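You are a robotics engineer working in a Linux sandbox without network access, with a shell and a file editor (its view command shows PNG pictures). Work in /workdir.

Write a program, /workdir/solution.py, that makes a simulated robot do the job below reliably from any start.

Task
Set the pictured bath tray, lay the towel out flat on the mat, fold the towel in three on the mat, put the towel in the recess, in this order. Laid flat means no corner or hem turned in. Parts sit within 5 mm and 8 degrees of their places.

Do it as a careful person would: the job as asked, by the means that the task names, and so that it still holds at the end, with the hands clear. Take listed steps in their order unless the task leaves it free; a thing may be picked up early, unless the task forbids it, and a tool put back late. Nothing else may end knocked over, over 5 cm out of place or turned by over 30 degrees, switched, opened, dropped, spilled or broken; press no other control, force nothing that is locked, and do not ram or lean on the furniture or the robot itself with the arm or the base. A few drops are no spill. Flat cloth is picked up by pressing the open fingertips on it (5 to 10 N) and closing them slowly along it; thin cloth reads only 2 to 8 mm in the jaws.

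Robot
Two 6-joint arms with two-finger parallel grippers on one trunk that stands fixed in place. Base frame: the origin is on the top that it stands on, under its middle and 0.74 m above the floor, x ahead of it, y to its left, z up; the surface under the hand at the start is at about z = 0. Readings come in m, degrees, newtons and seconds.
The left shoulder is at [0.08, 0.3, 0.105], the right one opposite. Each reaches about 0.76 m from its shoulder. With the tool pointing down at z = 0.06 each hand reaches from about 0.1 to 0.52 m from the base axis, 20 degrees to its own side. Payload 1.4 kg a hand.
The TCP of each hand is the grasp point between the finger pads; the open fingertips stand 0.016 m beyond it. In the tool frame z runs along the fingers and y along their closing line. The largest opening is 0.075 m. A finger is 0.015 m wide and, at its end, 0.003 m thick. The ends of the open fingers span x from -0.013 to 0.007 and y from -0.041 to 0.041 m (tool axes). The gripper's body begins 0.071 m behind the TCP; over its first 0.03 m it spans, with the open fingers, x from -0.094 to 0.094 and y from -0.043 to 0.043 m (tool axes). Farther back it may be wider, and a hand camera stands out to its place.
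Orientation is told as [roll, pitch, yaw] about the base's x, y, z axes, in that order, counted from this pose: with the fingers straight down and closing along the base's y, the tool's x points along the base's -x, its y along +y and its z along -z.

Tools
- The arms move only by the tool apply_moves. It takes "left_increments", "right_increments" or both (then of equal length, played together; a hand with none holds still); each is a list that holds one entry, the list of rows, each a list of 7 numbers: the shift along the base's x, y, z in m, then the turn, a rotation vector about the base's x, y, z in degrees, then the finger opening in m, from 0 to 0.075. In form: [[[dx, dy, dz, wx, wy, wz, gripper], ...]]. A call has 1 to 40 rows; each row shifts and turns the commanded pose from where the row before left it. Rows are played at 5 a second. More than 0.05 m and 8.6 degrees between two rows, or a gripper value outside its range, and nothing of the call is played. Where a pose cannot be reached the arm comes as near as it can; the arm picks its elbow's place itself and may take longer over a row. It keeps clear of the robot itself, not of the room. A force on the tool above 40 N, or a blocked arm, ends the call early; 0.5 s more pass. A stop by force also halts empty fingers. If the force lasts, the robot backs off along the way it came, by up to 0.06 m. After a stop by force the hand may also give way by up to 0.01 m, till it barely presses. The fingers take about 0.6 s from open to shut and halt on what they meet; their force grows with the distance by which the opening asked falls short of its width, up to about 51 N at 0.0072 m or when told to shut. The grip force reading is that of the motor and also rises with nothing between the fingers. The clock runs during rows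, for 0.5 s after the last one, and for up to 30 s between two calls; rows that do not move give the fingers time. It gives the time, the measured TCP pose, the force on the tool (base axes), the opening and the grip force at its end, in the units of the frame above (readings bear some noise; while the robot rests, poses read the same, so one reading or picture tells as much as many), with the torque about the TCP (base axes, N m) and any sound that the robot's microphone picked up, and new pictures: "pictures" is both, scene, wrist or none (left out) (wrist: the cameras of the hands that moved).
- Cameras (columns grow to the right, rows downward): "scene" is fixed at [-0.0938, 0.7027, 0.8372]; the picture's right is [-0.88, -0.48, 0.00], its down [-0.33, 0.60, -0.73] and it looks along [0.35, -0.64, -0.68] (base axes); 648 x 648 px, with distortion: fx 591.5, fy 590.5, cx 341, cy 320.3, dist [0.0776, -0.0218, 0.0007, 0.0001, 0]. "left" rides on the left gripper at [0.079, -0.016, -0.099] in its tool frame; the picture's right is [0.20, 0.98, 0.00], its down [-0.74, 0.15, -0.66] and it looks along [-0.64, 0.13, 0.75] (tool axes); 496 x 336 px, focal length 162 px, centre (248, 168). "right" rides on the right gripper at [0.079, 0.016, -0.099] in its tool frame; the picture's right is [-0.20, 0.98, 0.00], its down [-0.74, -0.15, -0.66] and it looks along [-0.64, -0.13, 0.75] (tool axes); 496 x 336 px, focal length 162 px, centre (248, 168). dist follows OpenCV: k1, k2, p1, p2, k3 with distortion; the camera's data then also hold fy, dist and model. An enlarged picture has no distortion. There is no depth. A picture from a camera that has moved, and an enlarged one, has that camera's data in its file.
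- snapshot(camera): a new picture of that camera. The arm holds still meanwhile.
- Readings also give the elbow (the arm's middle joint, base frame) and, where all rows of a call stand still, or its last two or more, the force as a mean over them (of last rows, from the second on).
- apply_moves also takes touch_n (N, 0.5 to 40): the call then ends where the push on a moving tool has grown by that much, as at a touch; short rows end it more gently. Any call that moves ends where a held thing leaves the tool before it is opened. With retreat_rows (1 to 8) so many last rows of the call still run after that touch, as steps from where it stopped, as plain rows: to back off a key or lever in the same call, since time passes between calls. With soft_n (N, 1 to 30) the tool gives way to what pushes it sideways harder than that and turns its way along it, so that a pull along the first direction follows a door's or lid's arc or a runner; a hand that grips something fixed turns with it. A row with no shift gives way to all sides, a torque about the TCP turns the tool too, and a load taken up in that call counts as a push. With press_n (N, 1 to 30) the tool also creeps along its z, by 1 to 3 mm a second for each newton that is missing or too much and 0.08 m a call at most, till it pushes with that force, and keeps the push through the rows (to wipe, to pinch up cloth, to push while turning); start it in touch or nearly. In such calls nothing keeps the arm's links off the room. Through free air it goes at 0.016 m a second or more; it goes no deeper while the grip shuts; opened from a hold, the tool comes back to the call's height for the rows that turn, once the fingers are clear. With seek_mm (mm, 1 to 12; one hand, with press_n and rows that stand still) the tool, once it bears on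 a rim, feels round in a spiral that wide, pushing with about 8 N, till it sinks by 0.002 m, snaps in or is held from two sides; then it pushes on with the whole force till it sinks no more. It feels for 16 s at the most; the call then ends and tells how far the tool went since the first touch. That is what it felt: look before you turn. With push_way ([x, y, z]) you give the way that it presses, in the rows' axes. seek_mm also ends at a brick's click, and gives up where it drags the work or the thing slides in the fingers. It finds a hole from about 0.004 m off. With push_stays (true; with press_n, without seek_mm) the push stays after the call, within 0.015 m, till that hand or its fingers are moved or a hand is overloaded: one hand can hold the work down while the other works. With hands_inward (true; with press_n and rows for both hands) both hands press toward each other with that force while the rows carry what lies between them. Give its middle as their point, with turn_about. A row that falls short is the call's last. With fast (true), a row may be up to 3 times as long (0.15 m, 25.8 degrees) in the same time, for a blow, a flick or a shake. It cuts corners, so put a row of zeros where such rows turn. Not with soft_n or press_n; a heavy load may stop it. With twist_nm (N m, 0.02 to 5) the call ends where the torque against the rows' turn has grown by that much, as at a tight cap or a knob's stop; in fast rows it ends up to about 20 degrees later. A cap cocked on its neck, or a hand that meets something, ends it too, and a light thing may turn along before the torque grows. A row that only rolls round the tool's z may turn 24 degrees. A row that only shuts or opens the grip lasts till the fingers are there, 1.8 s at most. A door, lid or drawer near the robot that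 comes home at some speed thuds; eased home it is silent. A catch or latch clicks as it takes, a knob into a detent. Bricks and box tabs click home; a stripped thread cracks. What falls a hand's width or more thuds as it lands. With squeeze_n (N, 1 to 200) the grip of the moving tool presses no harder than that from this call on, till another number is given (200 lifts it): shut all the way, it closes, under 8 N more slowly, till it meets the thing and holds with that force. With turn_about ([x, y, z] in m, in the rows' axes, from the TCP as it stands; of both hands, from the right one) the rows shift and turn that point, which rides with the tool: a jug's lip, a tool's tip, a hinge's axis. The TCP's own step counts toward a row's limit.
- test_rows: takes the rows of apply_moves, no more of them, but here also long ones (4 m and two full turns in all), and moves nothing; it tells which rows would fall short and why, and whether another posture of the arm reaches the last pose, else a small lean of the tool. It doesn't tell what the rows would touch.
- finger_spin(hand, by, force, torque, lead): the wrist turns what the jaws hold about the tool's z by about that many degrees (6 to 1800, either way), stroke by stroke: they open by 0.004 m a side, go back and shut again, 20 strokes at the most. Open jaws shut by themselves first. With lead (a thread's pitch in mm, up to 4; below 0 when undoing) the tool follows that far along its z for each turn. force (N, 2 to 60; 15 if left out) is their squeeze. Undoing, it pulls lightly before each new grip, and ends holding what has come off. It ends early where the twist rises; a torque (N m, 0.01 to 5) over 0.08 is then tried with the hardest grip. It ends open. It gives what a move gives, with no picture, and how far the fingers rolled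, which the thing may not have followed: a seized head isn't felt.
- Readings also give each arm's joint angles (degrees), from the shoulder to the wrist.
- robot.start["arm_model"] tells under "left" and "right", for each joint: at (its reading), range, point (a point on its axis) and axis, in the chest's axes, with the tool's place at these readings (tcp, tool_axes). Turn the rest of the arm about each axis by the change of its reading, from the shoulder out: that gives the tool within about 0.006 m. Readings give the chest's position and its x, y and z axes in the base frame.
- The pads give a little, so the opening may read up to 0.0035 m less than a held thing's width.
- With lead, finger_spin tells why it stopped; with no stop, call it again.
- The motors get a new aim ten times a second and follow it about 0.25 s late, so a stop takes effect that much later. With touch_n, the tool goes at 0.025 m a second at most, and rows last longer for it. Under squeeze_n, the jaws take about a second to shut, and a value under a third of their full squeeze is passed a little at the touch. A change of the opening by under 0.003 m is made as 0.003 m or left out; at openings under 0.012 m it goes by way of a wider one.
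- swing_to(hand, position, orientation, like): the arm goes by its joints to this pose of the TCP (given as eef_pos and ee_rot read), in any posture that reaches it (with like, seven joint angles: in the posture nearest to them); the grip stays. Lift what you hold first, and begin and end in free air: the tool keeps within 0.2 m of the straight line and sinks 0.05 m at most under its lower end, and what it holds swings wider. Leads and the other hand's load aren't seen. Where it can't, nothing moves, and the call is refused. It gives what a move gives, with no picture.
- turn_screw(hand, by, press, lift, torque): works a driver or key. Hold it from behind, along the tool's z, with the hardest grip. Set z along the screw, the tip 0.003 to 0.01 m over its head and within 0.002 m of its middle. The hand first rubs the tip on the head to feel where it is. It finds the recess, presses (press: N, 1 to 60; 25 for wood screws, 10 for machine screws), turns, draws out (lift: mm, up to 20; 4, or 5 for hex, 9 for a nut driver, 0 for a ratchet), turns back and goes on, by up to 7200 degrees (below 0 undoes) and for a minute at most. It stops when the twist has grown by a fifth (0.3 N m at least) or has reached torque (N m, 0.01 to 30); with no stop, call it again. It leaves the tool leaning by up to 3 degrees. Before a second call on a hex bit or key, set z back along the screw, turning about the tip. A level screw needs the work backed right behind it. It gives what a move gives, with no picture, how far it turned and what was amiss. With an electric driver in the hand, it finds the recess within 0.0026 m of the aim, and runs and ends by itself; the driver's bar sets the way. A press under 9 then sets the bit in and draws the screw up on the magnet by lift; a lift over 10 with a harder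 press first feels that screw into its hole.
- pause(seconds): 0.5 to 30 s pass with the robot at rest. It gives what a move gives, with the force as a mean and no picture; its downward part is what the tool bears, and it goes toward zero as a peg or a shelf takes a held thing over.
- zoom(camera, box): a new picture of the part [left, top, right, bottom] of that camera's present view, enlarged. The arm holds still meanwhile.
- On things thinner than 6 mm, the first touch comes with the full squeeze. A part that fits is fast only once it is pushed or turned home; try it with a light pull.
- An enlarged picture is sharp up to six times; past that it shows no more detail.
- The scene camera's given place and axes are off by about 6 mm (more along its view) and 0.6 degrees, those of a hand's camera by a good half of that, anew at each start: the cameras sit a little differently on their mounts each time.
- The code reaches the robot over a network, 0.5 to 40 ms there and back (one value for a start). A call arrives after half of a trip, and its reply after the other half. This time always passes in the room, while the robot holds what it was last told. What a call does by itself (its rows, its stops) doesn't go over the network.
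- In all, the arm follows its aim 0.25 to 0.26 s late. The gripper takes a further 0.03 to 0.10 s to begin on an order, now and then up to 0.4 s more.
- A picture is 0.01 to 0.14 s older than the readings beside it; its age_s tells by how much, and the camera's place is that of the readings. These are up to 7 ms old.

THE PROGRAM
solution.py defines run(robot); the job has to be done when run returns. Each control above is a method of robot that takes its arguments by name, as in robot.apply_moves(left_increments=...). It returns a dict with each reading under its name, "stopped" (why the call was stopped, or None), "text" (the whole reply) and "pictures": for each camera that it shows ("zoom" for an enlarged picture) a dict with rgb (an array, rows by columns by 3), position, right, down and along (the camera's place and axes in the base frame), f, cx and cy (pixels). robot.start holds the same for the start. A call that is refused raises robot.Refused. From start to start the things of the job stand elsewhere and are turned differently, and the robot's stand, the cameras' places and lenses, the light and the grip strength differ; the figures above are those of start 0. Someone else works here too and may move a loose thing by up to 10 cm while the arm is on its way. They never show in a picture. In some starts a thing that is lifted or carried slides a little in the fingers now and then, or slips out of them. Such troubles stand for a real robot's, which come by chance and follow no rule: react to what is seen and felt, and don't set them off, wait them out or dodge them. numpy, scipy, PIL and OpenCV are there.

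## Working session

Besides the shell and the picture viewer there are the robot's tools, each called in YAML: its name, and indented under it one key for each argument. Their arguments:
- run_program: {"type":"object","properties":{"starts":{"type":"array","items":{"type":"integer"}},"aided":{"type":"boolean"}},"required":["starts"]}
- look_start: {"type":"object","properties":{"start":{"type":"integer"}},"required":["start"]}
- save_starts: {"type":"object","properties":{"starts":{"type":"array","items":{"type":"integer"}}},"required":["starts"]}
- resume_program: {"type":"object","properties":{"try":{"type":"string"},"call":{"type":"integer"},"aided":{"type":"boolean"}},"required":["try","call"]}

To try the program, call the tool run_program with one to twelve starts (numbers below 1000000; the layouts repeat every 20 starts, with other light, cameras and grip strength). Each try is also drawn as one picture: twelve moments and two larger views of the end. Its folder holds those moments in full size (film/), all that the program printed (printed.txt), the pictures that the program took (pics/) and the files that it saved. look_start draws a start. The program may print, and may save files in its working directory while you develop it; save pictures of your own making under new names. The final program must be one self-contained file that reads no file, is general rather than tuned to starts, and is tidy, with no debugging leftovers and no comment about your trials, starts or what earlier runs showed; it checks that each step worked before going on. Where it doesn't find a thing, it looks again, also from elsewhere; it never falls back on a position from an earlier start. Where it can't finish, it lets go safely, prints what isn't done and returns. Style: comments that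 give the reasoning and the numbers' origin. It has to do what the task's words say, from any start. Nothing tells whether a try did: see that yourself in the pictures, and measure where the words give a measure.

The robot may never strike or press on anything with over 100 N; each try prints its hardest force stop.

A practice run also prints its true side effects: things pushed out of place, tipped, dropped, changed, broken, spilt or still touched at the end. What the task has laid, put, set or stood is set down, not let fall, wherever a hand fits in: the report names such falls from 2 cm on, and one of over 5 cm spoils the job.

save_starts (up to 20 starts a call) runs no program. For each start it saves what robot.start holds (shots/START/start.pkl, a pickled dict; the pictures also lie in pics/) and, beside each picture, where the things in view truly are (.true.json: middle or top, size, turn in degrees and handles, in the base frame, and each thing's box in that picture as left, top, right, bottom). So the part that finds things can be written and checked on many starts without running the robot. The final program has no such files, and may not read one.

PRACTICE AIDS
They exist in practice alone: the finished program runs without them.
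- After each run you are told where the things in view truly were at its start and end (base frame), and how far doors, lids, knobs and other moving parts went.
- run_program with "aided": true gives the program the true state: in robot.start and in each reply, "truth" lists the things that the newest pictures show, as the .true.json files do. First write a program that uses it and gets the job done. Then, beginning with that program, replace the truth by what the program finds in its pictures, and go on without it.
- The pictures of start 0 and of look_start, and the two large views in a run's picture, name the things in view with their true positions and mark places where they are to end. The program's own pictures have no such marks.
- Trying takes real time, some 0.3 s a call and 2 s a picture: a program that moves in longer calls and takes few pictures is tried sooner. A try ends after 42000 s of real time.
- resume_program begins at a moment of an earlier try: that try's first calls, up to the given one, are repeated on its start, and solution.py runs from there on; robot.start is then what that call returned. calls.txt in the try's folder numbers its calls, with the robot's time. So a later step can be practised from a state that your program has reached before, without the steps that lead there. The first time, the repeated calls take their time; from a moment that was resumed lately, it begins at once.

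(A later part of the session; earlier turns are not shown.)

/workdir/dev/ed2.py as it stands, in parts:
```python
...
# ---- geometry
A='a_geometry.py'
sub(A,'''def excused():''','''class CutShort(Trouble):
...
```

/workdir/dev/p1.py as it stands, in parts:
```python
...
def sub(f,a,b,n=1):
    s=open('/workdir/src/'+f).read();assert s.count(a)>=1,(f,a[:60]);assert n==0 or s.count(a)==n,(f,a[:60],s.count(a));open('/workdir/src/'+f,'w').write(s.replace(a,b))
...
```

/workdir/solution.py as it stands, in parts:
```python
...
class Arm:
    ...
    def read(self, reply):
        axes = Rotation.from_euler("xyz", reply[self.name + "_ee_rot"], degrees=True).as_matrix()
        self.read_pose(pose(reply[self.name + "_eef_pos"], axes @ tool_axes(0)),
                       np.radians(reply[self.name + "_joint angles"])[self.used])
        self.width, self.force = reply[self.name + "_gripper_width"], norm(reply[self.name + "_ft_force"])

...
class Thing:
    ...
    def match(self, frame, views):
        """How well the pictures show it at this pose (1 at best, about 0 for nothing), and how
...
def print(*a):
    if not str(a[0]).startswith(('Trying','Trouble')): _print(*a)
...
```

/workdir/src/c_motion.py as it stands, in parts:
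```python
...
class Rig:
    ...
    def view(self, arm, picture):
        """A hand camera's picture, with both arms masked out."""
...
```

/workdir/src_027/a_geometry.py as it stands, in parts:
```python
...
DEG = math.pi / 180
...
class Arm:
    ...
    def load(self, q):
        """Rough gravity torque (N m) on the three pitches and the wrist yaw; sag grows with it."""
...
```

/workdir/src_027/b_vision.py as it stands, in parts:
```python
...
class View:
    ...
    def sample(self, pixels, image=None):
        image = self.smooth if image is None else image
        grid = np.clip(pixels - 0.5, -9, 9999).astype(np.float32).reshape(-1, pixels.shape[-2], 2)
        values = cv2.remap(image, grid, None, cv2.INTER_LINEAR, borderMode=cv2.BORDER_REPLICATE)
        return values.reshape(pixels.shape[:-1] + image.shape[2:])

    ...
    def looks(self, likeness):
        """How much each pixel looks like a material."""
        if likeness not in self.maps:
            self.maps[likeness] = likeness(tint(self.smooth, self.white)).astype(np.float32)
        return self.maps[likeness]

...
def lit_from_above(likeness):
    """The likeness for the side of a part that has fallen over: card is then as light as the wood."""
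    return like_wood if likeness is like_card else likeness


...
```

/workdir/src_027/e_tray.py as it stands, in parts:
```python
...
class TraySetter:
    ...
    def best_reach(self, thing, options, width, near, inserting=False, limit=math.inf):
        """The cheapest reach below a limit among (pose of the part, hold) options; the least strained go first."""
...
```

```bash
cd /workdir; cat src/e_tray.py | sed -n 301,520p
```

```text
        for spot in (self.free_spot(thing, distance) for distance in (0.35, 0.29, 0.41)):
            if thing.face:  # on its side it stands only within 14 degrees, as the lid's weight is in its top
                tilt = math.atan2(thing.half[1], thing.height / 2) / 2 if thing.face == 90 * DEG else 96 * DEG
                if reach := self.plan_picking(thing, place := self.parking(thing, spot, tilt)):
                    return place, reach
            if self.plan_picking(thing, self.parking(thing, spot, thing.face)):
                for stop in self.stopovers(thing, spot, place):
                    if reach := self.plan_picking(thing, stop):
                        return stop, reach
        raise OutOfReach(f"the {thing.name} is out of reach")

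    # -- doing

    def holding(self):
        return self.held is not None and abs(self.arm.width - self.width) < min(0.006, 0.75 * self.width)

    def pick(self, thing):
        """Take a part, after a last look from above it. Returns the place at which it is to be set down."""
        rig, arm = self.rig, self.arm
        for looks_left in (2, 1, 0):
            place, reach = self.plan(thing)
            note('pick plan', thing.name, round(reach.cost, 1), 'tilt', round(math.asin(-reach.tool[2, 0]) / DEG), reach.opening, place.support, 'face', round(thing.face / DEG), 'to', round(math.acos(min(1, place.frame[2, 2])) / DEG))
            rig.travel(arm, arm.solve(reach.hover), reach.opening, rest=1)
            view, close = self.inspect(thing, thing.frame)
            frame, score = thing.refind(thing.frame, close)
            note('last look', view.fitted, round(score, 2), err(rig, thing, frame))
            if score < 0.8 * SURE:
                raise Trouble(f"the {thing.name} is no longer where it was")
            for other in self.room.things.values():  # a part that has been moved may now be in the way
                if other.name not in (thing.name, *self.placed, *self.missed) and self.gone(other, [view]):
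                    self.missed.append(other.name)
                    raise Trouble(f"the {other.name} is no longer where it was")
            if thing.round:  # its turn about its own axis means nothing
                frame = frame @ flat_pose(0, 0, -heading((inverse(thing.frame) @ frame)[:3, 0]))
            change, tipped = frame @ inverse(thing.frame), frame[:3, 2] @ thing.frame[:3, 2] < math.cos(7 * DEG)
            thing.frame, tool, hover = frame, change @ reach.tool, change @ reach.hover
            if not tipped and (norm(tool[:3, 3] - reach.tool[:3, 3]) < 0.012 or not looks_left):
                break
        else:
            raise Trouble(f"it is not clear how the {thing.name} lies")
        self.tried.append(reach.tool[:3, :3])
        # The picture tells where the hand truly is; the moves are made relative to that.
        local = arm.camera() @ inverse(view.frame)
        aim, tool, hover = apply(inverse(frame), tool[:3, 3]), local @ tool, local @ hover
        rig.slide({arm: between(hover, tool, 0.25)})
        with excused():  # if only the fingertips have touched, the part is within their reach
            rig.slide({arm: tool}, step=0.018, touch_n=TOUCH + 3)
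        if norm((arm.hand() - tool)[:3, 3]) > 0.016:
            raise Trouble(f"something is in the way to the {thing.name}")
        rig.settle({arm: tool}, 0.0015, TOUCH)
        grasp = inverse(arm.hand()) @ local @ frame
        grasp[1, 3] -= apply(grasp, aim)[1]  # the fingers centre what they grip
        self.held, self.grasp, self.width = thing, grasp, reach.width
        rig.set_grip({arm: 0.0}, rest=2, squeeze_n=SQUEEZE[thing.name])
        del self.room.things[thing.name]
        note('gripped', arm.width, reach.width, err(rig, thing, thing.frame))
        if not self.holding():
            self.let_go(reach.opening, hover)
            raise Trouble(f"the fingers missed the {thing.name}")
        rig.slide({arm: between(tool, hover, min(1.0, 0.04 / (hover[2, 3] - tool[2, 3])))}, step=0.02)
        return place

    def let_go(self, opening, hover):
        self.held = None
        self.rig.set_grip({self.arm: opening}, rest=1)
        self.rig.slide({self.arm: hover}, step=0.022)

    def track(self):
        """Refit the held part's pose in the hand. Returns what turns a true pose into one for the arm's model."""
        arm, thing = self.arm, self.held
        if not self.holding():
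            raise Trouble(f"the {thing.name} has slipped out of the fingers")
        view, close = self.inspect(thing, arm.hand() @ self.grasp)
        local = arm.camera() @ inverse(view.frame)
        hand = inverse(local) @ arm.hand()
        expected = hand @ self.grasp
        frame, share = thing.refind_held(expected, close, hand)
        note('held', view.fitted, round(share, 2), 'at', (frame[:3, 3] * 1000).round(1), 'moved', ((frame - expected)[:3, 3] * 1000).round(1), err(self.rig, thing, frame))
        thing.frame = frame if share > 0.3 else expected
        self.grasp = inverse(hand) @ thing.frame
        return local

    def carry_over(self, place):
        """Bring the held part above the place. Returns the reach, and the pose that the part is to get."""
        rig, arm, thing = self.rig, self.arm, self.held
        reach = self.plan_setting(thing, inverse(self.grasp), self.width, place)
        if reach is None:
            raise Trouble(f"the {thing.name} cannot be brought to its place as it is held")
        goal = arm.solve(shifted(reach.tool, (place.rim - place.frame[2, 3] + 0.016) * UP))
        load = apply(self.grasp, thing.skin)
        if self.room.clearance(as_balls(apply(arm.hand(), load))) < 0.006:  # it would drag along what it is in
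            rig.sweep({arm: [shifted(arm.hand(), 0.03 * UP)]}, step=0.015)
        rig.carry(arm, goal, load)
        return reach, reach.tool @ self.grasp

    def set_down(self, place):
        """Lower the held part into its place, looking at it between the moves, and let go."""
        rig, arm, thing = self.rig, self.arm, self.held
        depth = place.rim - place.frame[2, 3]
        probe = min(depth, 0.007)  # shallow enough not to tip a part that lands on the rim
        # A miss is first put down to the arm's drift on the way down. After that the aim is
        # moved, first along the line of sight, where pictures are least sure.
        nudges = [np.array(nudge) * 0.002 for nudge in ((0, 0), (0, 0), (1, 0), (-1, 0), (0, 1), (0, -1), (2, 0), (-2, 0))]
        reach, local, aimed, drift = None, self.track(), 0, np.zeros(3)
        for _ in range(30):
            if reach is None or norm((goal @ inverse(self.grasp) - reach.tool)[:3]) > 0.2:  # it has turned in the hand
                reach, goal = self.carry_over(place)
                local, aimed = self.track(), 0
                continue
            sight = unit((goal[:3, 3] - arm.camera()[:3, 3]) * [1, 1, 0])
            aim, grasp = shifted(goal, nudges[0] @ [sight, np.cross(UP, sight)]), self.grasp
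            tool = local @ shifted(aim, -drift) @ inverse(grasp)
            over = shifted(tool, (depth + 0.003) * UP)
            if norm((arm.hand() - over)[:3, 3]) > 0.003 and aimed < 3:
                rig.slide({arm: over}, step=0.01)
                rig.settle({arm: over}, 0.0012, TOUCH)
                if arm.force > TOUCH + 4:
                    raise Trouble(f"something is in the way of the {thing.name}")
                local, aimed = self.track(), aimed + 1
                continue
            rig.slide({arm: shifted(tool, (depth - probe) * UP)}, step=0.005, rest=1)
            local = self.track()
            note('probe', ((thing.frame[:3, 3] - goal[:3, 3]) * 1000).round(1), round((arm.hand() - tool)[2, 3] * 1000, 1), depth - probe, 'drift', (drift * 1000).round(1), LOG[-3][2].get('right_ft_force'))
            # If it lies true and still won't sink, it is the hand that is held up, and the part can settle by itself.
            true = len(nudges) < 7 and abs(thing.frame - goal)[:2, 3].max() < 0.0015
            if thing.frame[2, 3] < place.rim - probe + 0.004 + 0.003 * true and thing.frame[:3, 2] @ goal[:3, 2] > math.cos(7 * DEG):
                rig.slide({arm: shifted(arm.hand(), (goal[2, 3] - thing.frame[2, 3] - 0.001) * UP)}, step=0.005, rest=1)
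                note('down', round((arm.hand() - tool)[2, 3] * 1000, 1), LOG[-1][2].get('right_ft_force'))
                thing.frame = inverse(local) @ arm.hand() @ self.grasp
                return self.let_go(reach.opening, shifted(arm.hand(), (reach.hover - reach.tool)[:3, 3]))
            drift = np.clip(drift + 0.8 * (inverse(local) @ arm.hand() @ grasp - aim)[:3, 3] * [1, 1, 0], -0.004, 0.004)
            rig.slide({arm: shifted(arm.hand(), 0.016 * UP)}, step=0.01)
            local, aimed, nudges = self.track(), 0, nudges[1:]
            if not nudges:
                break
        raise Trouble(f"the {thing.name} does not go into its place")

    def check(self, thing, goal):
        """Measure where a part has come to rest, from more sides before it counts as misplaced or lost."""
        rig, views, closes = self.rig, [], []
        self.room.things[thing.name] = thing
        for count in range(3):
            if count:
                rig.travel(self.arm, rig.lookout(self.arm, thing.corners()[::9], 0.16, 50 * DEG, views), AJAR, rest=1)
            view, close = self.inspect(thing, goal)
            views, closes = views + [view], closes + [close]
            frame, score = thing.refind_set(goal, closes)
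            note('CHECK', thing.name, count, view.fitted, round(score, 2), ((frame[:3, 3] - goal[:3, 3]) * 1000).round(1), err(self.rig, thing, frame), TRUTH.get(NAMES[thing.name], {}).get('centre'))
            if score > 0.7 * SURE and sits(thing, goal, frame):
                break
        if score <= 0.7 * SURE:
            raise Trouble(f"the {thing.name} is not where it was set down")
        thing.frame = frame

    def free_hand(self):
        """After trouble: set down whatever is still held, as low as it can go, and raise the hand."""
        rig, arm, thing = self.rig, self.arm, self.held
        if self.holding():
            with excused():
                return self.set_down(self.parking(thing, self.free_spot(thing)))
        if thing:  # if it has slipped out, it is looked for below the hand first
            skin = apply(arm.hand() @ self.grasp, thing.skin)
            drop = next(z for z in np.arange(0, 1, 0.002) if self.room.clearance(as_balls(skin - z * UP)) < 0.001)
            thing.frame = shifted(arm.hand() @ self.grasp, -drop * UP)
            if self.holding():
                with excused():
                    rig.sweep({arm: [shifted(arm.hand(), -drop * UP)]}, step=0.01)
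        opening = max(arm.grip, min(self.width + 0.016, FULL_OPEN)) if thing else arm.grip
        self.held = None
        with excused():
            rig.set_grip({arm: opening}, rest=1)
            rig.sweep({arm: [shifted(arm.hand(), max(0.13 - arm.hand()[2, 3], 0.01) * UP)]}, step=0.022)

    def put(self, thing):
        """Put a part into its place, starting over from a new look whenever something goes wrong."""
        self.tried = []
        for attempts_left in range(8, -1, -1):
            seat = self.seat(thing)
            if looked := thing.name not in self.room.things:
                self.take_stock(thing)
            if sits(thing, seat.frame, thing.frame):
                return self.placed.append(thing.name)
            if attempts_left == 0:
                raise Trouble(f"the {thing.name} could not be put in its place")
            try:
                place = self.pick(thing)
                self.set_down(place)
                if place.frame[2, 2] > 0.999:  # else it tips or rolls, and has to be found anew
                    self.check(thing, thing.frame if place.support == "table" else place.frame)
            except Trouble as trouble:
                if looked and isinstance(trouble, OutOfReach):  # there may be more room once the others are in
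                    raise
                print(f"Trying again: {trouble}.")
                note('TROUBLE', trouble)
                self.room.things.pop(thing.name, None)
                self.free_hand()

    def missing(self):
        return [thing for thing in self.parts.values() if thing.name not in self.placed]

    def review(self):
        """Look along the parts that were put in, and strike off those that are no longer there."""
        things, views = [self.parts[name] for name in self.placed], []
        for _ in range(3 if things else 0):
            views.append(self.rig.look_at(self.arm, np.array([thing.middle for thing in things]), 0.2, 50 * DEG, views))
        for thing in reversed(things):  # a part that still bears its lid or soap is there too, if half hidden
            if not any(RESTS_ON.get(name) == thing.name for name in self.placed) and self.gone(thing, views):
                note('GONE', thing.name)
                self.placed.remove(thing.name)
                del self.room.things[thing.name]
```

```bash
cd /workdir; cat > dev/final.py <<'EOF'
# builds the tidy solution.py from src/ without the debugging calls
import glob,re,ast,sys,builtins,symtable
src=''.join(open(f).read() for f in sorted(glob.glob('/workdir/src/*.py'))).rstrip()+'\n'
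src=''.join(l for l in src.splitlines(True) if not re.match(r'\s*(note|state|peek)\(',l))
out=sys.argv[1] if len(sys.argv)>1 else '/workdir/solution.py'
tree=ast.parse(src);open(out,'w').write(src)
names=[n.id for n in ast.walk(tree) if isinstance(n,ast.Name) and isinstance(n.ctx,ast.Load)]+[n.attr for n in ast.walk(tree) if isinstance(n,ast.Attribute) and isinstance(n.ctx,ast.Load)]
top=symtable.symtable(src,'s','exec');G={s.get_name() for s in top.get_symbols() if s.is_assigned() or s.is_imported() or s.is_namespace()}
def walk(t):
    for s in t.get_symbols():
        n=s.get_name()
        if s.is_global() and s.is_referenced() and n not in G and not hasattr(builtins,n): print('UNDEFINED',n,t.get_name())
    for c in t.get_children(): walk(c)
walk(top)
print('unused globals',[g for g in G if g not in names and g!='run'])
for f in ast.walk(tree):
    if isinstance(f,ast.FunctionDef):
        if f.name not in names and f.name not in('run','__init__'): print('unused def',f.name)
        loads={n.id for n in ast.walk(f) if isinstance(n,ast.Name) and isinstance(n.ctx,ast.Load)}
        un={n.id for n in ast.walk(f) if isinstance(n,ast.Name) and isinstance(n.ctx,ast.Store)}|{a.arg for a in f.args.args}
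        un-=loads|{'_','self'}
        if un: print('unused in',f.name,un)
print('unused attrs',{n.attr for n in ast.walk(tree) if isinstance(n,ast.Attribute) and isinstance(n.ctx,ast.Store)}-set(names))
L=src.split('\n');print(len(L),'lines, longest',max(map(len,L)),'over 130:',sum(len(l)>130 for l in L))
EOF
python3 dev/final.py /tmp/final.py; head -40 /tmp/final.py; grep -n -i "truth\|start 0\|trial\|run 0\|debug" /tmp/final.py; cat /tmp/a.txt
```

```text
unused globals []
unused in wood_darkens {'outer'}
unused attrs set()
3067 lines, longest 135 over 130: 4
import collections
import contextlib
import copy
import functools
import heapq
import itertools
import math
import re

import cv2
import numpy as np
from scipy import ndimage
from scipy.interpolate import make_interp_spline
from scipy.optimize import differential_evolution
from scipy.spatial.distance import cdist
from scipy.spatial.transform import Rotation

# Lengths are in metres and angles in radians unless a name or comment says degrees.
# A pose is a 4x4 matrix in the base frame.
DEG = math.pi / 180
UP = np.array([0.0, 0.0, 1.0])
FULL_OPEN = 0.075
PINCH = 0.034  # the opening from which the fingers gather a ridge of cloth
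AJAR = 0.014  # nearly shut fingers hide least from the camera; below 0.012 they move slowly
TIP = 0.016  # the fingertips stand this far beyond the TCP


class Trouble(Exception):
    """A step could not be done; the text says which."""


class CutShort(Trouble):
    """The robot could not follow a move to its end, though nothing was in the way."""


class OutOfReach(Trouble):
    """The hand has no way to take a part as it lies."""


def excused():
```

```bash
cd /workdir; cat src/b_vision.py | head -330
```

```text
# ---------------------------------------------------------------- pictures

BALL = np.array([unit(way) for way in itertools.product((-1, 0, 1), repeat=3) if any(way)])


class View:
    """A picture with the pose of its camera and a mask of what the own hand hides."""

    def __init__(self, picture, frame, casts=None):
        """`casts` collects the table's hue as this camera has shown it so far."""
        self.frame = frame
        self.rgb = np.asarray(picture["rgb"])
        self.size = np.array(self.rgb.shape[1::-1])
        self.focal = np.array([picture["f"], picture.get("fy", picture["f"])])
        self.centre = np.array([picture["cx"], picture["cy"]])
        self.dist = picture.get("dist")
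        self.smooth = cv2.GaussianBlur(self.rgb.astype(np.float32), (0, 0), 0.7)
        self.white = self.find_white([] if casts is None else casts)
        self.hidden = np.zeros(self.rgb.shape[:2], np.float32)
        self.fitted = False  # whether tray or mat have confirmed the pose
        self.maps = {}

    def find_white(self, casts):
        """The table's colour: its hue is the commonest bright and nearly grey one, and stays
        with the camera; its brightness follows each picture's exposure."""
        pixels = self.smooth[::3, ::3].reshape(-1, 3)
        pixels = pixels[(pixels.max(axis=1) < 245) & (pixels[:, 1] > 110)]
        hues = tint(pixels, np.ones(3))[:, :2]
        # Strong casts are warm or cool; a green one is more likely the mat. The first picture shows mostly table.
        known, reach = (np.median(casts, axis=0), 0.1) if casts else (np.array([0.04, -0.14]), 0.3)
        likely = 0.08 + np.exp(-((hues - known) @ [0.55, 0.85] / 0.1) ** 2)
        counts, reds, blues = np.histogram2d(*hues.T, round(200 * reach), known[:, None] + [-reach, reach],
                                             weights=likely * pixels[:, 1] ** 3)
        red, blue = np.unravel_index(ndimage.gaussian_filter(counts, 1.2).argmax(), counts.shape)
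        if counts.any() and len(casts) < 7:
            casts.append([reds[red] + 0.005, blues[blue] + 0.005])
        red, blue = np.median(casts, axis=0) if casts else known
        table = pixels[np.linalg.norm(hues - [red, blue], axis=1) < 0.04, 1]
        green = np.clip(np.percentile(table, 65), 150, 220) if len(table) > 200 else 178.0
        return (green + 6) * np.exp([red, 0, blue]) - 6

    def at(self, frame):
        other = copy.copy(self)
        other.frame = frame
        return other

    @property
    def eye(self):
        return self.frame[:3, 3]

    def depth(self, points):
        return (np.asarray(points) - self.eye) @ self.frame[:3, 2]

    def project(self, points):
        local = (np.asarray(points) - self.eye) @ self.frame[:3, :3]
        flat = local[..., :2] / np.maximum(local[..., 2:], 1e-3)
        if self.dist is not None:  # the tangential terms are below a tenth of a pixel
            square = np.minimum(np.sum(flat * flat, axis=-1, keepdims=True), 1.5)
            flat = flat * (1 + square * (self.dist[0] + square * (self.dist[1] + square * self.dist[4])))
        return flat * self.focal + self.centre

    def on_plane(self, pixels, z):
        """Where the pixels' rays meet a level plane (for cameras without distortion)."""
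        flat = (np.asarray(pixels, float) - self.centre) / self.focal
        rays = np.concatenate([flat, np.ones_like(flat[..., :1])], axis=-1) @ self.frame[:3, :3].T
        return self.eye + rays * (z - self.eye[2]) / np.minimum(rays[..., 2:], -1e-3)

    def sample(self, pixels, image=None):
        image = self.smooth if image is None else image
        grid = np.clip(pixels - 0.5, -9, 9999).astype(np.float32).reshape(-1, pixels.shape[-2], 2)
        values = cv2.remap(image, grid, None, cv2.INTER_LINEAR, borderMode=cv2.BORDER_REPLICATE)
        return values.reshape(pixels.shape[:-1] + image.shape[2:])

    def shows(self, pixels):
        inside = ((pixels > 1) & (pixels < self.size - 1)).all(axis=-1)
        return inside & (self.sample(pixels, self.hidden) < 0.1)

    def hide(self, points, rim=0.002):
        """Mask a convex solid, with a rim for the error of its place."""
        if self.depth(points).min() > 0.005:
            hull = cv2.convexHull(np.clip(self.project(points) - 0.5, -9999, 9999).round().astype(np.int32))
            cv2.fillConvexPoly(self.hidden, hull, 1.0)
            thickness = 2 * rim * self.focal[0] / self.depth(points).mean()
            cv2.polylines(self.hidden, [hull], True, 1.0, max(1, round(thickness)))

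    def hide_balls(self, balls):
        for *centre, radius in balls:
            if self.depth(centre) > 1.3 * radius:
                self.hide(centre + radius * BALL)

    def tint(self, pixels):
        return tint(self.sample(pixels), self.white)

    def looks(self, likeness):
        """How much each pixel looks like a material."""
        if likeness not in self.maps:
            self.maps[likeness] = likeness(tint(self.smooth, self.white)).astype(np.float32)
        return self.maps[likeness]

    def creases(self):
        """A map of thin edges, however faint, as vectors at twice the angle of their normals.

        Subtracting a blurred copy takes out broad shading, which runs one way over many pixels."""
        logs = cv2.GaussianBlur(np.log(self.rgb.astype(np.float32) + 12), (0, 0), 1.0)
        down, right = np.gradient(logs, axis=(0, 1))
        ways = np.stack([(right * right - down * down).mean(axis=2), 2 * (right * down).mean(axis=2)], axis=-1)
        ways /= np.linalg.norm(ways, axis=2, keepdims=True) + 0.015 ** 2  # grain makes slopes of about 0.015
        ways = cv2.GaussianBlur(ways, (0, 0), 1.5) - 0.7 * cv2.GaussianBlur(ways, (0, 0), 4)
        return ways * (self.hidden < 0.1)[..., None]

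    def without(self, solids):
        """A copy in which these convex solids are masked too."""
        other = copy.copy(self)
        other.hidden = self.hidden.copy()
        for points in solids:
            other.hide(points)
        return other

    def telling(self, pixels):
        """Where the colour says something: not hidden, not burnt out, and not as dark as a motor."""
        colours = self.sample(pixels)
        return self.shows(pixels) & (colours.max(axis=-1) < 250) & (colours[..., 1] > 0.3 * self.white[1])


def tint(rgb, white):
    """Log red/green, log blue/green and log brightness against the table's colour; then the raw colour.

    The first two hardly change in shadow or with the camera's colour cast."""
    red, green, blue = np.moveaxis(np.log((rgb + 6.0) / (white + 6.0)), -1, 0)
    return np.concatenate([np.stack([red - green, blue - green, green], axis=-1), rgb], axis=-1)


def above(value, limit, softness):
    return np.clip((value - limit) / (2 * softness) + 0.5, 0, 1)


def warmth(t):
    return t[..., 0] - t[..., 1]


def lightness(t):
    return t[..., 2]


def blueness(t):
    """Log blue/green, less the yellowness that shadows have here."""
    return t[..., 1] - 0.1 * np.minimum(t[..., 2], 0)


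# How much a tint looks like each material, from 0 to 1. The limits lie between the tints that
# these materials and their usual backgrounds have in light and in shade.

def like_wood(t):
    return above(warmth(t), 0.35, 0.12) * above(t[..., 0], 0.0, 0.05)


def like_mat(t):
    return above(-t[..., 0], 0.17, 0.06) * above(-t[..., 1], -0.16, 0.05)


def like_towel(t):
    burnt_out = above(t[..., 5], 243, 5) * above(-t[..., 0], 0.13, 0.03)
    return np.maximum(above(t[..., 1], 0.17, 0.06) * above(t[..., 1] - t[..., 0], 0.26, 0.08), burnt_out)


def like_teal(t):
    return above(-t[..., 0], 0.42, 0.12) * above(t[..., 1] - 0.4 * t[..., 0], 0.05, 0.08)


def like_green(t):
    return above(-t[..., 0], 0.3, 0.08) * above(-t[..., 1] + 0.3 * t[..., 0], 0.02, 0.07)


def like_purple(t):
    return above(t[..., 0], 0.12, 0.06) * above(t[..., 1], 0.18, 0.1)


def like_card(t):
    return above(t[..., 0], 0.11, 0.04) * above(-t[..., 1], 0.25, 0.08) * above(-t[..., 2], 0.2, 0.15)


def lit_from_above(likeness):
    """The likeness for the side of a part that has fallen over: card is then as light as the wood."""
    return like_wood if likeness is like_card else likeness


def like_soap(t):
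    yellow = above(-blueness(t), 0.11, 0.05) * above(t[..., 2] - t[..., 1], -0.6, 0.2)
    burnt_out = above(t[..., 4], 243, 7)
    return np.maximum(yellow, burnt_out) * above(t[..., 0], -0.2, 0.05) * above(-t[..., 0] - 0.25 * t[..., 1], -0.06, 0.03)


def like_slate(t):
    cool = blueness(t) - t[..., 0]
    grey_blue = above(cool, 0.09, 0.04) * above(-blueness(t), -0.24, 0.04) * above(t[..., 0], -0.3, 0.06)
    return np.maximum(grey_blue, like_black(t))


def like_black(t):
    return above(-t[..., 2], 1.0, 0.3) * above(-abs(t[..., 0]), -0.25, 0.08) * above(-t[..., 1], -0.2, 0.08)


def like_pale(t):
    return above(-np.hypot(t[..., 0], blueness(t)), -0.14, 0.05) * above(t[..., 2], -0.9, 0.25)


def like_clutter(t):
    """Any colour but those of the grey table and of the blue strip that the robot stands on."""
    strip = np.hypot(t[..., 0] + 0.15, blueness(t) - 0.28)
    return above(np.minimum(np.hypot(t[..., 0], blueness(t)), strip), 0.2, 0.04)


def table_grid(x_range, y_range, step):
    """Points on the table; the first index runs along x, the second along y."""
    x, y = np.meshgrid(np.arange(*x_range, step), np.arange(*y_range, step), indexing="ij")
    return np.stack([x, y, np.zeros_like(x)], axis=-1)


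# ---------------------------------------------------------------- fitting models to edges

# A kind of edge is a function of the tints inside and outside it. It gives how well they fit,
# and whether the picture gets brighter (1), darker (-1) or changes in any way (0) going outward.

def wood_ends(inner, outer):
    return (warmth(inner) > 0.2) & (warmth(inner) > warmth(outer) + 0.13), 0


def wood_darkens(inner, outer):
    return warmth(inner) > 0.2, -1


def hollow_ends(inner, outer):
    return (warmth(inner) > 0.15) & (warmth(outer) > 0.15), 1


def mat_ends(inner, outer):
    return (inner[..., 0] < -0.12) & (outer[..., 0] > inner[..., 0] + 0.06), 0


@functools.cache
def material_ends(likeness):
    def kind(inner, outer):
        inside = likeness(inner)
        return 0.25 + 0.3 * inside + 0.45 * np.maximum(inside - likeness(outer), 0), 0
    return kind


def find_edges(view, pixels, normals, kinds, reach):
    """For each sample, the offset along its normal to the best edge within its reach (or NaN)."""
    span = math.ceil(reach.max()) + 2
    steps = np.arange(-span, span + 0.1, 0.5)
    line = pixels[:, None] + steps[None, :, None] * normals[:, None]
    along = normals[:, None, ::-1] * [1, -1]
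    colours = sum(view.sample(line + k * along) for k in (-1, 0, 1)) / 3
    steps = steps[4:-4]
    change, tints = colours[:, 5:-3] - colours[:, 3:-5], tint(colours, view.white)
    slope, fitting = np.linalg.norm(change, axis=2), np.zeros(change.shape[:2])
    for kind in set(kinds):
        rows = kinds == kind
        fitting[rows], sign = kind(tints[rows, :-8], tints[rows, 8:])
        if sign:
            slope[rows] = sign * change[rows].sum(axis=2) / math.sqrt(3)
    fitting *= (slope >= np.roll(slope, 1, axis=1)) & (slope >= np.roll(slope, -1, axis=1))
    fitting *= view.shows(line[:, 4:-4]) & (abs(steps) < reach[:, None])
    # Grain grows with the root of the brightness; beyond 3 times the grain, nearness counts more.
    strength = slope / np.sqrt(colours[:, 4:-4].mean(axis=2) + 10)
    score = np.minimum(strength, 2.4 + 0.2 * strength) * np.exp(-0.7 * (steps / reach[:, None]) ** 2) * fitting
    rows, best = np.arange(len(pixels)), np.clip(score.argmax(axis=1), 1, len(steps) - 2)
    before, peak, after = slope[rows, best - 1], slope[rows, best], slope[rows, best + 1]
    offsets = steps[best] + 0.25 * (before - after) / np.minimum(before - 2 * peak + after, -1e-6)
    return np.where(score[rows, best] > 0.5, offsets, np.nan)


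def slopes_of(function, x):
    value = function(x)
    return value, np.stack([(function(x + 1e-6 * e) - value) / 1e-6 for e in np.eye(len(x))], axis=-1)


def fit_edges(model, prior, start=None, doubt=1.0):
    """Fit unknowns x (mean zero, covariance `prior`) so that a model's edges lie on the pictures'.

    model(x) yields (view, pixels_of, normals, kinds, pixels per metre) for each picture.
    The search narrows round by round from `doubt` times the prior's spread. Returns x, its
    covariance and the number of samples in view and of those that found their edge."""
    x = np.zeros(len(prior)) if start is None else start.copy()
    pull, covariance, count, found = np.linalg.inv(prior), prior, 0, 0
    for share in (1.0, 0.6, 0.3, 0.1, 0.0):
        parts, count = [], 0
        for view, pixels_of, normals, kinds, scale in model(x):
            pixels, slopes = slopes_of(pixels_of, x)
            keep = view.shows(pixels) if len(pixels) else np.zeros(0, bool)
            if not keep.any():
                continue
            slopes = np.einsum("ni,nij->nj", normals, slopes)[keep]
            # Edges are good to a quarter of a pixel and the models to a quarter of a millimetre.
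            noise = np.hypot(0.25, 0.00025 * scale[keep])
            spread = doubt * share * np.sqrt(np.einsum("ni,ij,nj->n", slopes, prior, slopes))
            reach = np.minimum(2.5 * spread + 1 + 3.5 * noise, 30)
            offsets = find_edges(view, pixels[keep], normals[keep], kinds[keep], reach)
            good = np.isfinite(offsets)
            parts.append(np.column_stack([offsets, noise, reach, slopes])[good])
            count += keep.sum()
        data = np.vstack(parts) if parts else np.zeros((0, 3 + len(x)))
        offsets, noise, reach, slopes = data[:, 0], data[:, 1], data[:, 2], data[:, 3:]
        step = np.zeros(len(x))
        for tolerance in (1.0, 0.5, 0.3, 0.2, 0.15, 0.15):
            misses = offsets - slopes @ step
            # Neighbouring samples err together, so each counts as a ninth of a measurement.
            weights = 1 / (1 + (misses / np.maximum(noise, tolerance * reach)) ** 2) / (3 * noise) ** 2
            covariance = np.linalg.inv(pull + slopes.T @ (weights[:, None] * slopes))
            step = covariance @ (slopes.T @ (weights * offsets) - pull @ x)
        x = x + step
        found = int(np.sum(abs(offsets - slopes @ step) < 2.5 * noise))
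    return x, covariance, int(count), found


def outward(view, points, tangents):
    """Outward picture normals of an outline that runs anticlockwise seen from above."""
    along = view.project(points + 1e-4 * tangents) - view.project(points)
    along /= np.linalg.norm(along, axis=1, keepdims=True) + 1e-12
    return along[:, ::-1] * [-1, 1]


# ---------------------------------------------------------------- tray and mat

# The tray in its own frame: x along its length toward the mouthwash hole, y toward the recess.
# Outer sizes are the product's; the hollows were measured in enlarged pictures.
TRAY_HALF = np.array([0.175, 0.125])
TRAY_TOP = 0.024
ROW_Y = -0.072
```

```bash
cd /workdir; sleep 100; cat /tmp/a.txt; python3 - <<'EOF'
import pickle
a,b=[pickle.load(open(f'/tmp/{s}.pkl','rb')) for s in('src_027','src')]
for kind in('fold1','fold2','carry'):
    K=[k for k in a if k[2]==kind];print(kind,len(K),'none',sum(a[k] is None for k in K),sum(b[k] is None for k in K),'differ',sum(a[k]!=b[k] for k in K))
    for k in K:
        if a[k]!=b[k]: print('  ',k[:2],a[k],b[k])
EOF
ls -la /tmp/src.pkl; awk 'length>130' /tmp/final.py
```

```text
fold1 38 none 2 2 differ 0
fold2 37 none 0 0 differ 0
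carry 35 none 5 6 differ 3
   ('025_start75', '[539') [(2, 12, 0), (26, 12, 0)] [(14, 12, 0), (26, 12, 0)]
   ('026_start95', '[221') [(0, 12, 0), (24, 12, 0)] None
   ('027_start89', '[419') [(4, 12, 0), (28, 12, 0.5)] [(28, 12, 0), (28, 12, 0.5)]
-rw-r--r-- 1 agent agent 6204 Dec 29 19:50 /tmp/src.pkl
                colours, light = (view.sample(pixels, view.looks(kind)) for kind in (lit_from_above(self.materials[k]), lightness))
        bounds = [(strain(self.arm, q) + 2 * abs((frame @ hold)[2, 1]), frame, hold) for q, frame, hold in postures if q is not None]
            picking = cost < least and self.best_reach(thing, [(thing.frame, hold) for hold in group], width, near, limit=least - cost)
            if thing.frame[2, 3] < place.rim - probe + 0.004 + 0.003 * true and thing.frame[:3, 2] @ goal[:3, 2] > math.cos(7 * DEG):
```

```bash
cd /workdir/dev; cat > ed10.py <<'EOF'
from p1 import *
sub('a_geometry.py','import collections\n','''"""Sets the bath tray, spreads the towel on the mat, folds it in three and lays it in the tray's recess.

The arms are some degrees off their readings, so every picture of tray or mat also calibrates the
arm that took it. The parts are found by fitting their shapes to the hand cameras' pictures, and
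are watched in the fingers till they are in place. The towel is judged by its outline: it is hung
up by two corners and laid out till it is a full square, and then folded with both hands.
Each step is checked by sight, and begun again from a fresh look if it has not worked.
"""

import collections
''')
sub('d_things.py','''                colours, light = (view.sample(pixels, view.looks(kind)) for kind in (lit_from_above(self.materials[k]), lightness))
''','''                colours = view.sample(pixels, view.looks(lit_from_above(self.materials[k])))
                light = view.sample(pixels, view.looks(lightness))
''')
sub('e_tray.py','''frame, hold) for q, frame, hold in postures if q is not None]
''','''frame, hold)
                  for q, frame, hold in postures if q is not None]
''')
sub('e_tray.py','''            picking = cost < least and self.best_reach(thing, [(thing.frame, hold) for hold in group], width, near, limit=least - cost)
''','''            options = [(thing.frame, hold) for hold in group]
            picking = cost < least and self.best_reach(thing, options, width, near, limit=least - cost)
''')
sub('e_tray.py','''            if thing.frame[2, 3] < place.rim - probe + 0.004 + 0.003 * true and thing.frame[:3, 2] @ goal[:3, 2] > math.cos(7 * DEG):
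''','''            sunk = thing.frame[2, 3] < place.rim - probe + 0.004 + 0.003 * true
            if sunk and thing.frame[:3, 2] @ goal[:3, 2] > math.cos(7 * DEG):
''')
EOF
python3 ed10.py; cd ..; python3 dev/final.py /tmp/final.py; sed -n 330,525p src/b_vision.py; sleep 120; ls -la /tmp/src.pkl; cat /tmp/a.txt; pgrep -fa t120
```

```text
unused globals []
unused in wood_darkens {'outer'}
unused attrs set()
3080 lines, longest 130 over 130: 0
ROW_Y = -0.072
HOLE_X = {"mouthwash": 0.1357, "lotion": 0.0743, "bath oil": 0.012, "tub": -0.0582}
POCKET_X, POCKET_HALF = -0.135, np.array([0.027, 0.0382])
RECESS_Y, RECESS_HALF, RECESS_FLOOR = 0.049, np.array([0.1667, 0.0677]), 0.006
WALL_X = 0.41  # the wall behind the tray
# The corners of the instruction card, which leans back behind the tray's far end.
CARD = np.vstack([box_corners((0.18, 0.29), (-0.16, 0.23), (0,)), box_corners((0.287,), (-0.16, 0.23), (0.275,))])
MAT_HALF = 0.185


def rectangle(centre, half, z, step, trim):
    """Points and tangents along a rectangle, anticlockwise, leaving out its rounded corners."""
    corners = np.asarray(centre) + np.asarray(half) * [[-1, -1], [1, -1], [1, 1], [-1, 1]]
    rows = []
    for a, b in zip(corners, np.roll(corners, -1, axis=0)):
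        way = unit(b - a)
        rows += [[*(a + s * way), z, *way, 0] for s in np.arange(trim, norm(b - a) - trim, step)]
    return np.array(rows)


def circle(centre, radius, z, count):
    turn = np.linspace(0, 2 * math.pi, count, endpoint=False)
    cos, sin = np.cos(turn), np.sin(turn)
    return np.column_stack([centre[0] + radius * cos, centre[1] + radius * sin, z + 0 * cos, -sin, cos, 0 * cos])


# The hollows have a 2 mm chamfer; its lower edge is the one that shows.
TRAY_RIM = rectangle((0, 0), TRAY_HALF, TRAY_TOP - 0.0004, 0.006, 0.008)
TRAY_HOLLOWS = np.vstack(
    [rectangle((0, RECESS_Y), RECESS_HALF, TRAY_TOP - 0.002, 0.006, 0.008),
     rectangle((POCKET_X, ROW_Y), POCKET_HALF, TRAY_TOP - 0.002, 0.004, 0.004)]
    + [circle((x, ROW_Y), 0.0216 if name == "tub" else 0.0163, TRAY_TOP - 0.002, 20)
       for name, x in HOLE_X.items()])
MAT_RIM = rectangle((0, 0), (MAT_HALF, MAT_HALF), 0.0, 0.006, 0.016)


def inside_rectangle(points, place, half):
    """Distance inside (positive) a rectangle at place = (x, y, yaw)."""
    local = apply(inverse(flat_pose(*place)), points)
    return np.min(half - abs(local[..., :2]), axis=-1)


def card_clearance(points, tray):
    """Rough distance to the instruction card, with 12 mm to spare at the end that the hand works beside."""
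    x, y, z = np.moveaxis(apply(inverse(tray), points), -1, 0)
    gaps = np.stack([0.93 * (0.18 + 0.39 * z - x), abs(y - 0.029) - 0.201, z - 0.275], axis=-1)
    return solid_distance(gaps)


class Survey:
    """A Kalman filter over both arms' errors and the places of tray and mat.

    Every hand picture that shows some of their edges improves it, and gets its own exact pose."""

    # What the arm model leaves unexplained in one picture, and how far the tray may creep.
    PICTURE_NOISE = np.r_[[0.0009] * 3, [0.17 * DEG] * 3, 0.0002, 0.0002, 0.03 * DEG, [1e-5] * 3]

    def __init__(self, arms, tray, mat):
        self.arms = arms
        self.places = np.r_[tray, mat]
        # The scene camera's 6 mm and 0.6 degrees make about 2 cm on the table.
        sigma = np.r_[Arm.ERROR_SIGMA, Arm.ERROR_SIGMA, [0.02, 0.02, 3 * DEG] * 2]
        self.covariance = np.diag(sigma ** 2)

    @property
    def tray(self):
        return flat_pose(*self.places[:3])

    @property
    def mat(self):
        return flat_pose(*self.places[3:])

    def locate(self, view, arm, q):
        """The camera's pose as fitted to tray and mat, and whether the fit is sound."""
        frame, seen = self.update(view, arm, q, self.covariance, 0.35)
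        if frame is None and seen > 100:  # the tray may have been moved; only a very good fit proves that
            loose = self.covariance.copy()
            loose[-6:-3, -6:-3] += np.diag([0.03, 0.03, 8 * DEG]) ** 2
            frame, _ = self.update(view, arm, q, loose, 0.6)
            note('tray loose', seen, frame is not None, self.places[:3])
        return view.frame if frame is None else frame, frame is not None

    def update(self, view, arm, q, known, least_share):
        """One step of the filter from the covariance `known`, unless too few of the edges are found.

        Returns the camera's pose or None, and the number of edge samples in view."""
        count = len(Arm.ERROR_SIGMA)
        slopes = np.zeros((12, len(known)))
        first = self.arms.index(arm) * count
        slopes[:6, first:first + count] = arm.camera_slopes(q)
        slopes[6:, -6:] = np.eye(6)
        prior = slopes @ known @ slopes.T + np.diag(self.PICTURE_NOISE ** 2)
        vague = np.sqrt(np.diag(prior)[[0, 1, 2, 6, 7, 9, 10]].max()) > 0.03 or self.spread(view, prior) > 5
        start = self.fit_areas(view, prior) if vague else None
        doubt = min(1.0, 3 / max(self.spread(view, prior), 1e-6)) if vague else 1.0
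        x, covariance, seen, found = fit_edges(lambda x: [self.edges(view, x)], prior, start, doubt)
        pull = np.linalg.inv(prior)
        # 45 is far out for a chi-square of 12 degrees of freedom.
        if found < least_share * max(seen, 70) or x @ pull @ x > 45:
            return None, seen
        gain = known @ slopes.T @ pull
        change = gain @ x
        self.covariance = known - gain @ (prior - covariance) @ gain.T
        for k, each in enumerate(self.arms):
            each.error = each.error + change[k * count:(k + 1) * count]
        # Hand back the pose as measured against the tray's filtered place.
        fitted = flat_pose(*(self.places[:3] + x[6:9]))
        self.places = self.places + change[-6:]
        return self.tray @ inverse(fitted) @ nudged(view.frame, x[:6]), seen

    def spread(self, view, prior):
        """How far off the expected edges may be, in pixels of a whole picture."""
        _, pixels_of, normals, _, _ = self.edges(view, np.zeros(12))
        pixels, slopes = slopes_of(pixels_of, np.zeros(12))
        keep = view.shows(pixels) if len(pixels) else []
        slopes = np.einsum("ni,nij->nj", normals, slopes)[keep]
        if not len(slopes):
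            return 0.0
        spreads = np.sqrt(np.einsum("ni,ij,nj->n", slopes, prior, slopes))
        return float(np.percentile(spreads, 80)) * min(1.0, 170 / view.focal[0])

    def edges(self, view, x):
        seen = view.at(nudged(view.frame, x[:6]))
        tray, mat = flat_pose(*(self.places[:3] + x[6:9])), flat_pose(*(self.places[3:] + x[9:]))
        samples = np.vstack([TRAY_RIM, TRAY_HOLLOWS, MAT_RIM])
        on_mat = (np.arange(len(samples)) >= len(samples) - len(MAT_RIM))[:, None]
        points = np.where(on_mat, apply(mat, samples[:, :3]), apply(tray, samples[:, :3]))
        tangents = np.where(on_mat, samples[:, 3:] @ mat[:3, :3].T, samples[:, 3:] @ tray[:3, :3].T)
        sight = seen.eye - points
        facing = np.sum(np.cross(tangents, UP) * sight, axis=1) > 0
        kinds = np.where(on_mat[:, 0], mat_ends, hollow_ends)
        kinds[:len(TRAY_RIM)] = np.where(facing[:len(TRAY_RIM)], wood_darkens, wood_ends)
        # The tray hides the mat's rim behind it, and the card stands on a part of it.
        grazing = points + sight * (TRAY_TOP + 0.003) / np.maximum(sight[:, 2:], 1e-3)
        covered = inside_rectangle(grazing, self.places[:3] + x[6:9], TRAY_HALF) > -0.002
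        covered |= card_clearance(points, tray) < 0.004
        keep = (seen.depth(points) > 0.02) & ~(on_mat[:, 0] & covered)
        local, on_mat = samples[keep, :3], on_mat[keep]

        def pixels_of(x):
            placed = np.where(on_mat, apply(flat_pose(*(self.places[3:] + x[9:])), local),
                              apply(flat_pose(*(self.places[:3] + x[6:9])), local))
            return view.at(nudged(view.frame, x[:6])).project(placed)

        normals = outward(seen, points[keep], tangents[keep])
        return view, pixels_of, normals, kinds[keep], view.focal[0] / seen.depth(points[keep])

    def fit_areas(self, view, prior):
        """A first fit, from afar: lay the tray on the wooden pixels and the mat on the green ones."""
        pixels = np.stack(np.meshgrid(*[np.arange(3.0, n, 6) for n in view.size]), axis=-1).reshape(-1, 2)
        colours = view.tint(pixels)
        ground = view.on_plane(pixels, 0.0)
        keep = view.telling(pixels) & (like_towel(colours) < 0.5)
        keep &= np.linalg.norm(ground - view.eye, axis=1) < 0.8
        pixels, colours = pixels[keep], colours[keep]
        labels = np.r_[like_wood(colours), like_mat(colours)]
        x, pull = np.zeros(12), np.linalg.inv(prior)

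        def depths(x):
            seen = view.at(nudged(view.frame, x[:6]))
            tray = [inside_rectangle(seen.on_plane(pixels, z), self.places[:3] + x[6:9], TRAY_HALF)
                    for z in (0.0, TRAY_TOP)]
            mat = inside_rectangle(seen.on_plane(pixels, 0.0), self.places[3:] + x[9:], MAT_HALF)
            return np.r_[np.maximum(*tray), np.where(tray[1] > 0, np.minimum(mat, -tray[1]), mat)]

        for blur in (0.015, 0.015, 0.012, 0.01, 0.008, 0.006, 0.005, 0.004, 0.003, 0.003):
            depth, slopes = slopes_of(depths, x)
            share = 0.5 + 0.5 * np.tanh(depth / blur / 2)
            slopes = slopes * (share * (1 - share) / blur)[:, None]
            x = x + np.linalg.solve(pull + slopes.T @ slopes, slopes.T @ (labels - share) - pull @ x)
        return x


def find_rectangle(views, likeness, half, z):
    """(x, y, yaw) of the rectangle of this colour within reach, or None; hidden parts do no harm."""
    step = 0.005
    grid = table_grid((0.0, 0.7), (-0.75, 0.75), step)
    votes, voters = 0.0, 1e-6
    for view in views:
        pixels = view.project(grid + z * UP)
        voting = view.telling(pixels) & (view.depth(grid) > 0.02)
        votes, voters = votes + voting * likeness(view.tint(pixels)), voters + voting
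    mask = np.minimum(2 * votes / voters, 1).astype(np.float32)
    reach = step * math.ceil((norm(half) + 0.04) / step)
    patch = table_grid((-reach, reach + step / 2), (-reach, reach + step / 2), step)
    best = (0.4 * 4 * half[0] * half[1] / step ** 2, None)  # at least 40 % of it must show
    for yaw in np.radians(np.arange(-90, 90, 3) if half[0] != half[1] else np.arange(-45, 45, 3)):
        depth = inside_rectangle(patch, (0, 0, yaw), half)
        kernel = np.where(depth > 0, 1.0, -1.0 * (depth > -0.03)).astype(np.float32)
        score = cv2.filter2D(mask, -1, kernel, borderType=cv2.BORDER_CONSTANT)
        cell = np.unravel_index(score.argmax(), score.shape)
        if score[cell] > best[0]:
            best = (score[cell], np.r_[grid[cell][:2], yaw])
    return best[1]


-rw-r--r-- 1 agent agent 6247 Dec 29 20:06 /tmp/src.pkl
```

```bash
cd /workdir; ls; ls src dev | head -200 | tr '\n' ' '; wc -l src/*.py
```

```text
dev
pics
runs
shots
solution.py
src
src_021
src_022
src_023
src_025
src_027
start0
v
dev: a1.py a2.py a3.py build.py c0.txt cache.py cache2.py cache3.py cache4.py core0.py core1.py drops022_0.pkl drops022_1.pkl dry.py e1.py e10.py e11.py e12.py e2.py e3.py e4.py e5.py e6.py e7.py e8.py e9.py e_tray_old.py ed1.py ed10.py ed2.py ed3.py ed4.py ed5.py ed6.py ed7.py ed8.py ed9.py errs_027_start78.pkl errs_027_start89.pkl f_towel_011.txt fake.py fakecloth.py fakecloth2.py fakeitems.py final.py grip.pkl guard.pkl guards.pkl kin0.py lag.pkl last022_0.pkl last022_1.pkl lib.py lids0.pkl lids1.pkl model.py mont.py o0 o1 oracle022.pkl outl011.pkl p1.py postures.pkl reach.py rec.py sc.py sc2.py sc3.py src_012 src_013 stock.pkl t1.py t10.py t100.py t101.py t102.py t103.py t104.py t105.py t106.py t107.py t108.py t109.py t11.py t110.py t111.py t112.py t113.py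 t114.py t115.py t116.py t117.py t118.py t119.py t12.py t120.py t121.py t122.py t123.py t124.py t125.py t126.py t127.py t128.py t13.py t14.py t15.py t16.py t17.py t18.py t19.py t2.py t20.py t21.py t22.py t23.py t24.py t25.py t26.py t27.py t28.py t29.py t3.py t30.py t31.py t32.py t33.py t34.py t35.py t36.py t37.py t38.py t39.py t4.py t40.py t41.py t42.py t43.py t44.py t45.py t46.py t47.py t48.py t49.py t5.py t50.py t51.py t52.py t53.py t54.py t55.py t56.py t57.py t58.py t59.py t6.py t60.py t61.py t62.py t63.py t64.py t65.py t66.py t67.py t68.py t69.py t7.py t70.py t71.py t72.py t73.py t74.py t75.py t8.py t80.py t81.py t82.py t83.py t84.py t85.py t86.py t87.py t88.py t89.py t9.py t90.py t91.py t92.py t93.py t94.py t95.py t96.py t97.py t98.py t99.py tcal.py tq.pkl trace0.py trk.pkl    363 src/a_geometry.py
   525 src/b_vision.py
   520 src/c_motion.py
   359 src/d_things.py
   513 src/e_tray.py
   787 src/f_towel.py
    54 src/g_main.py
  3121 total
```

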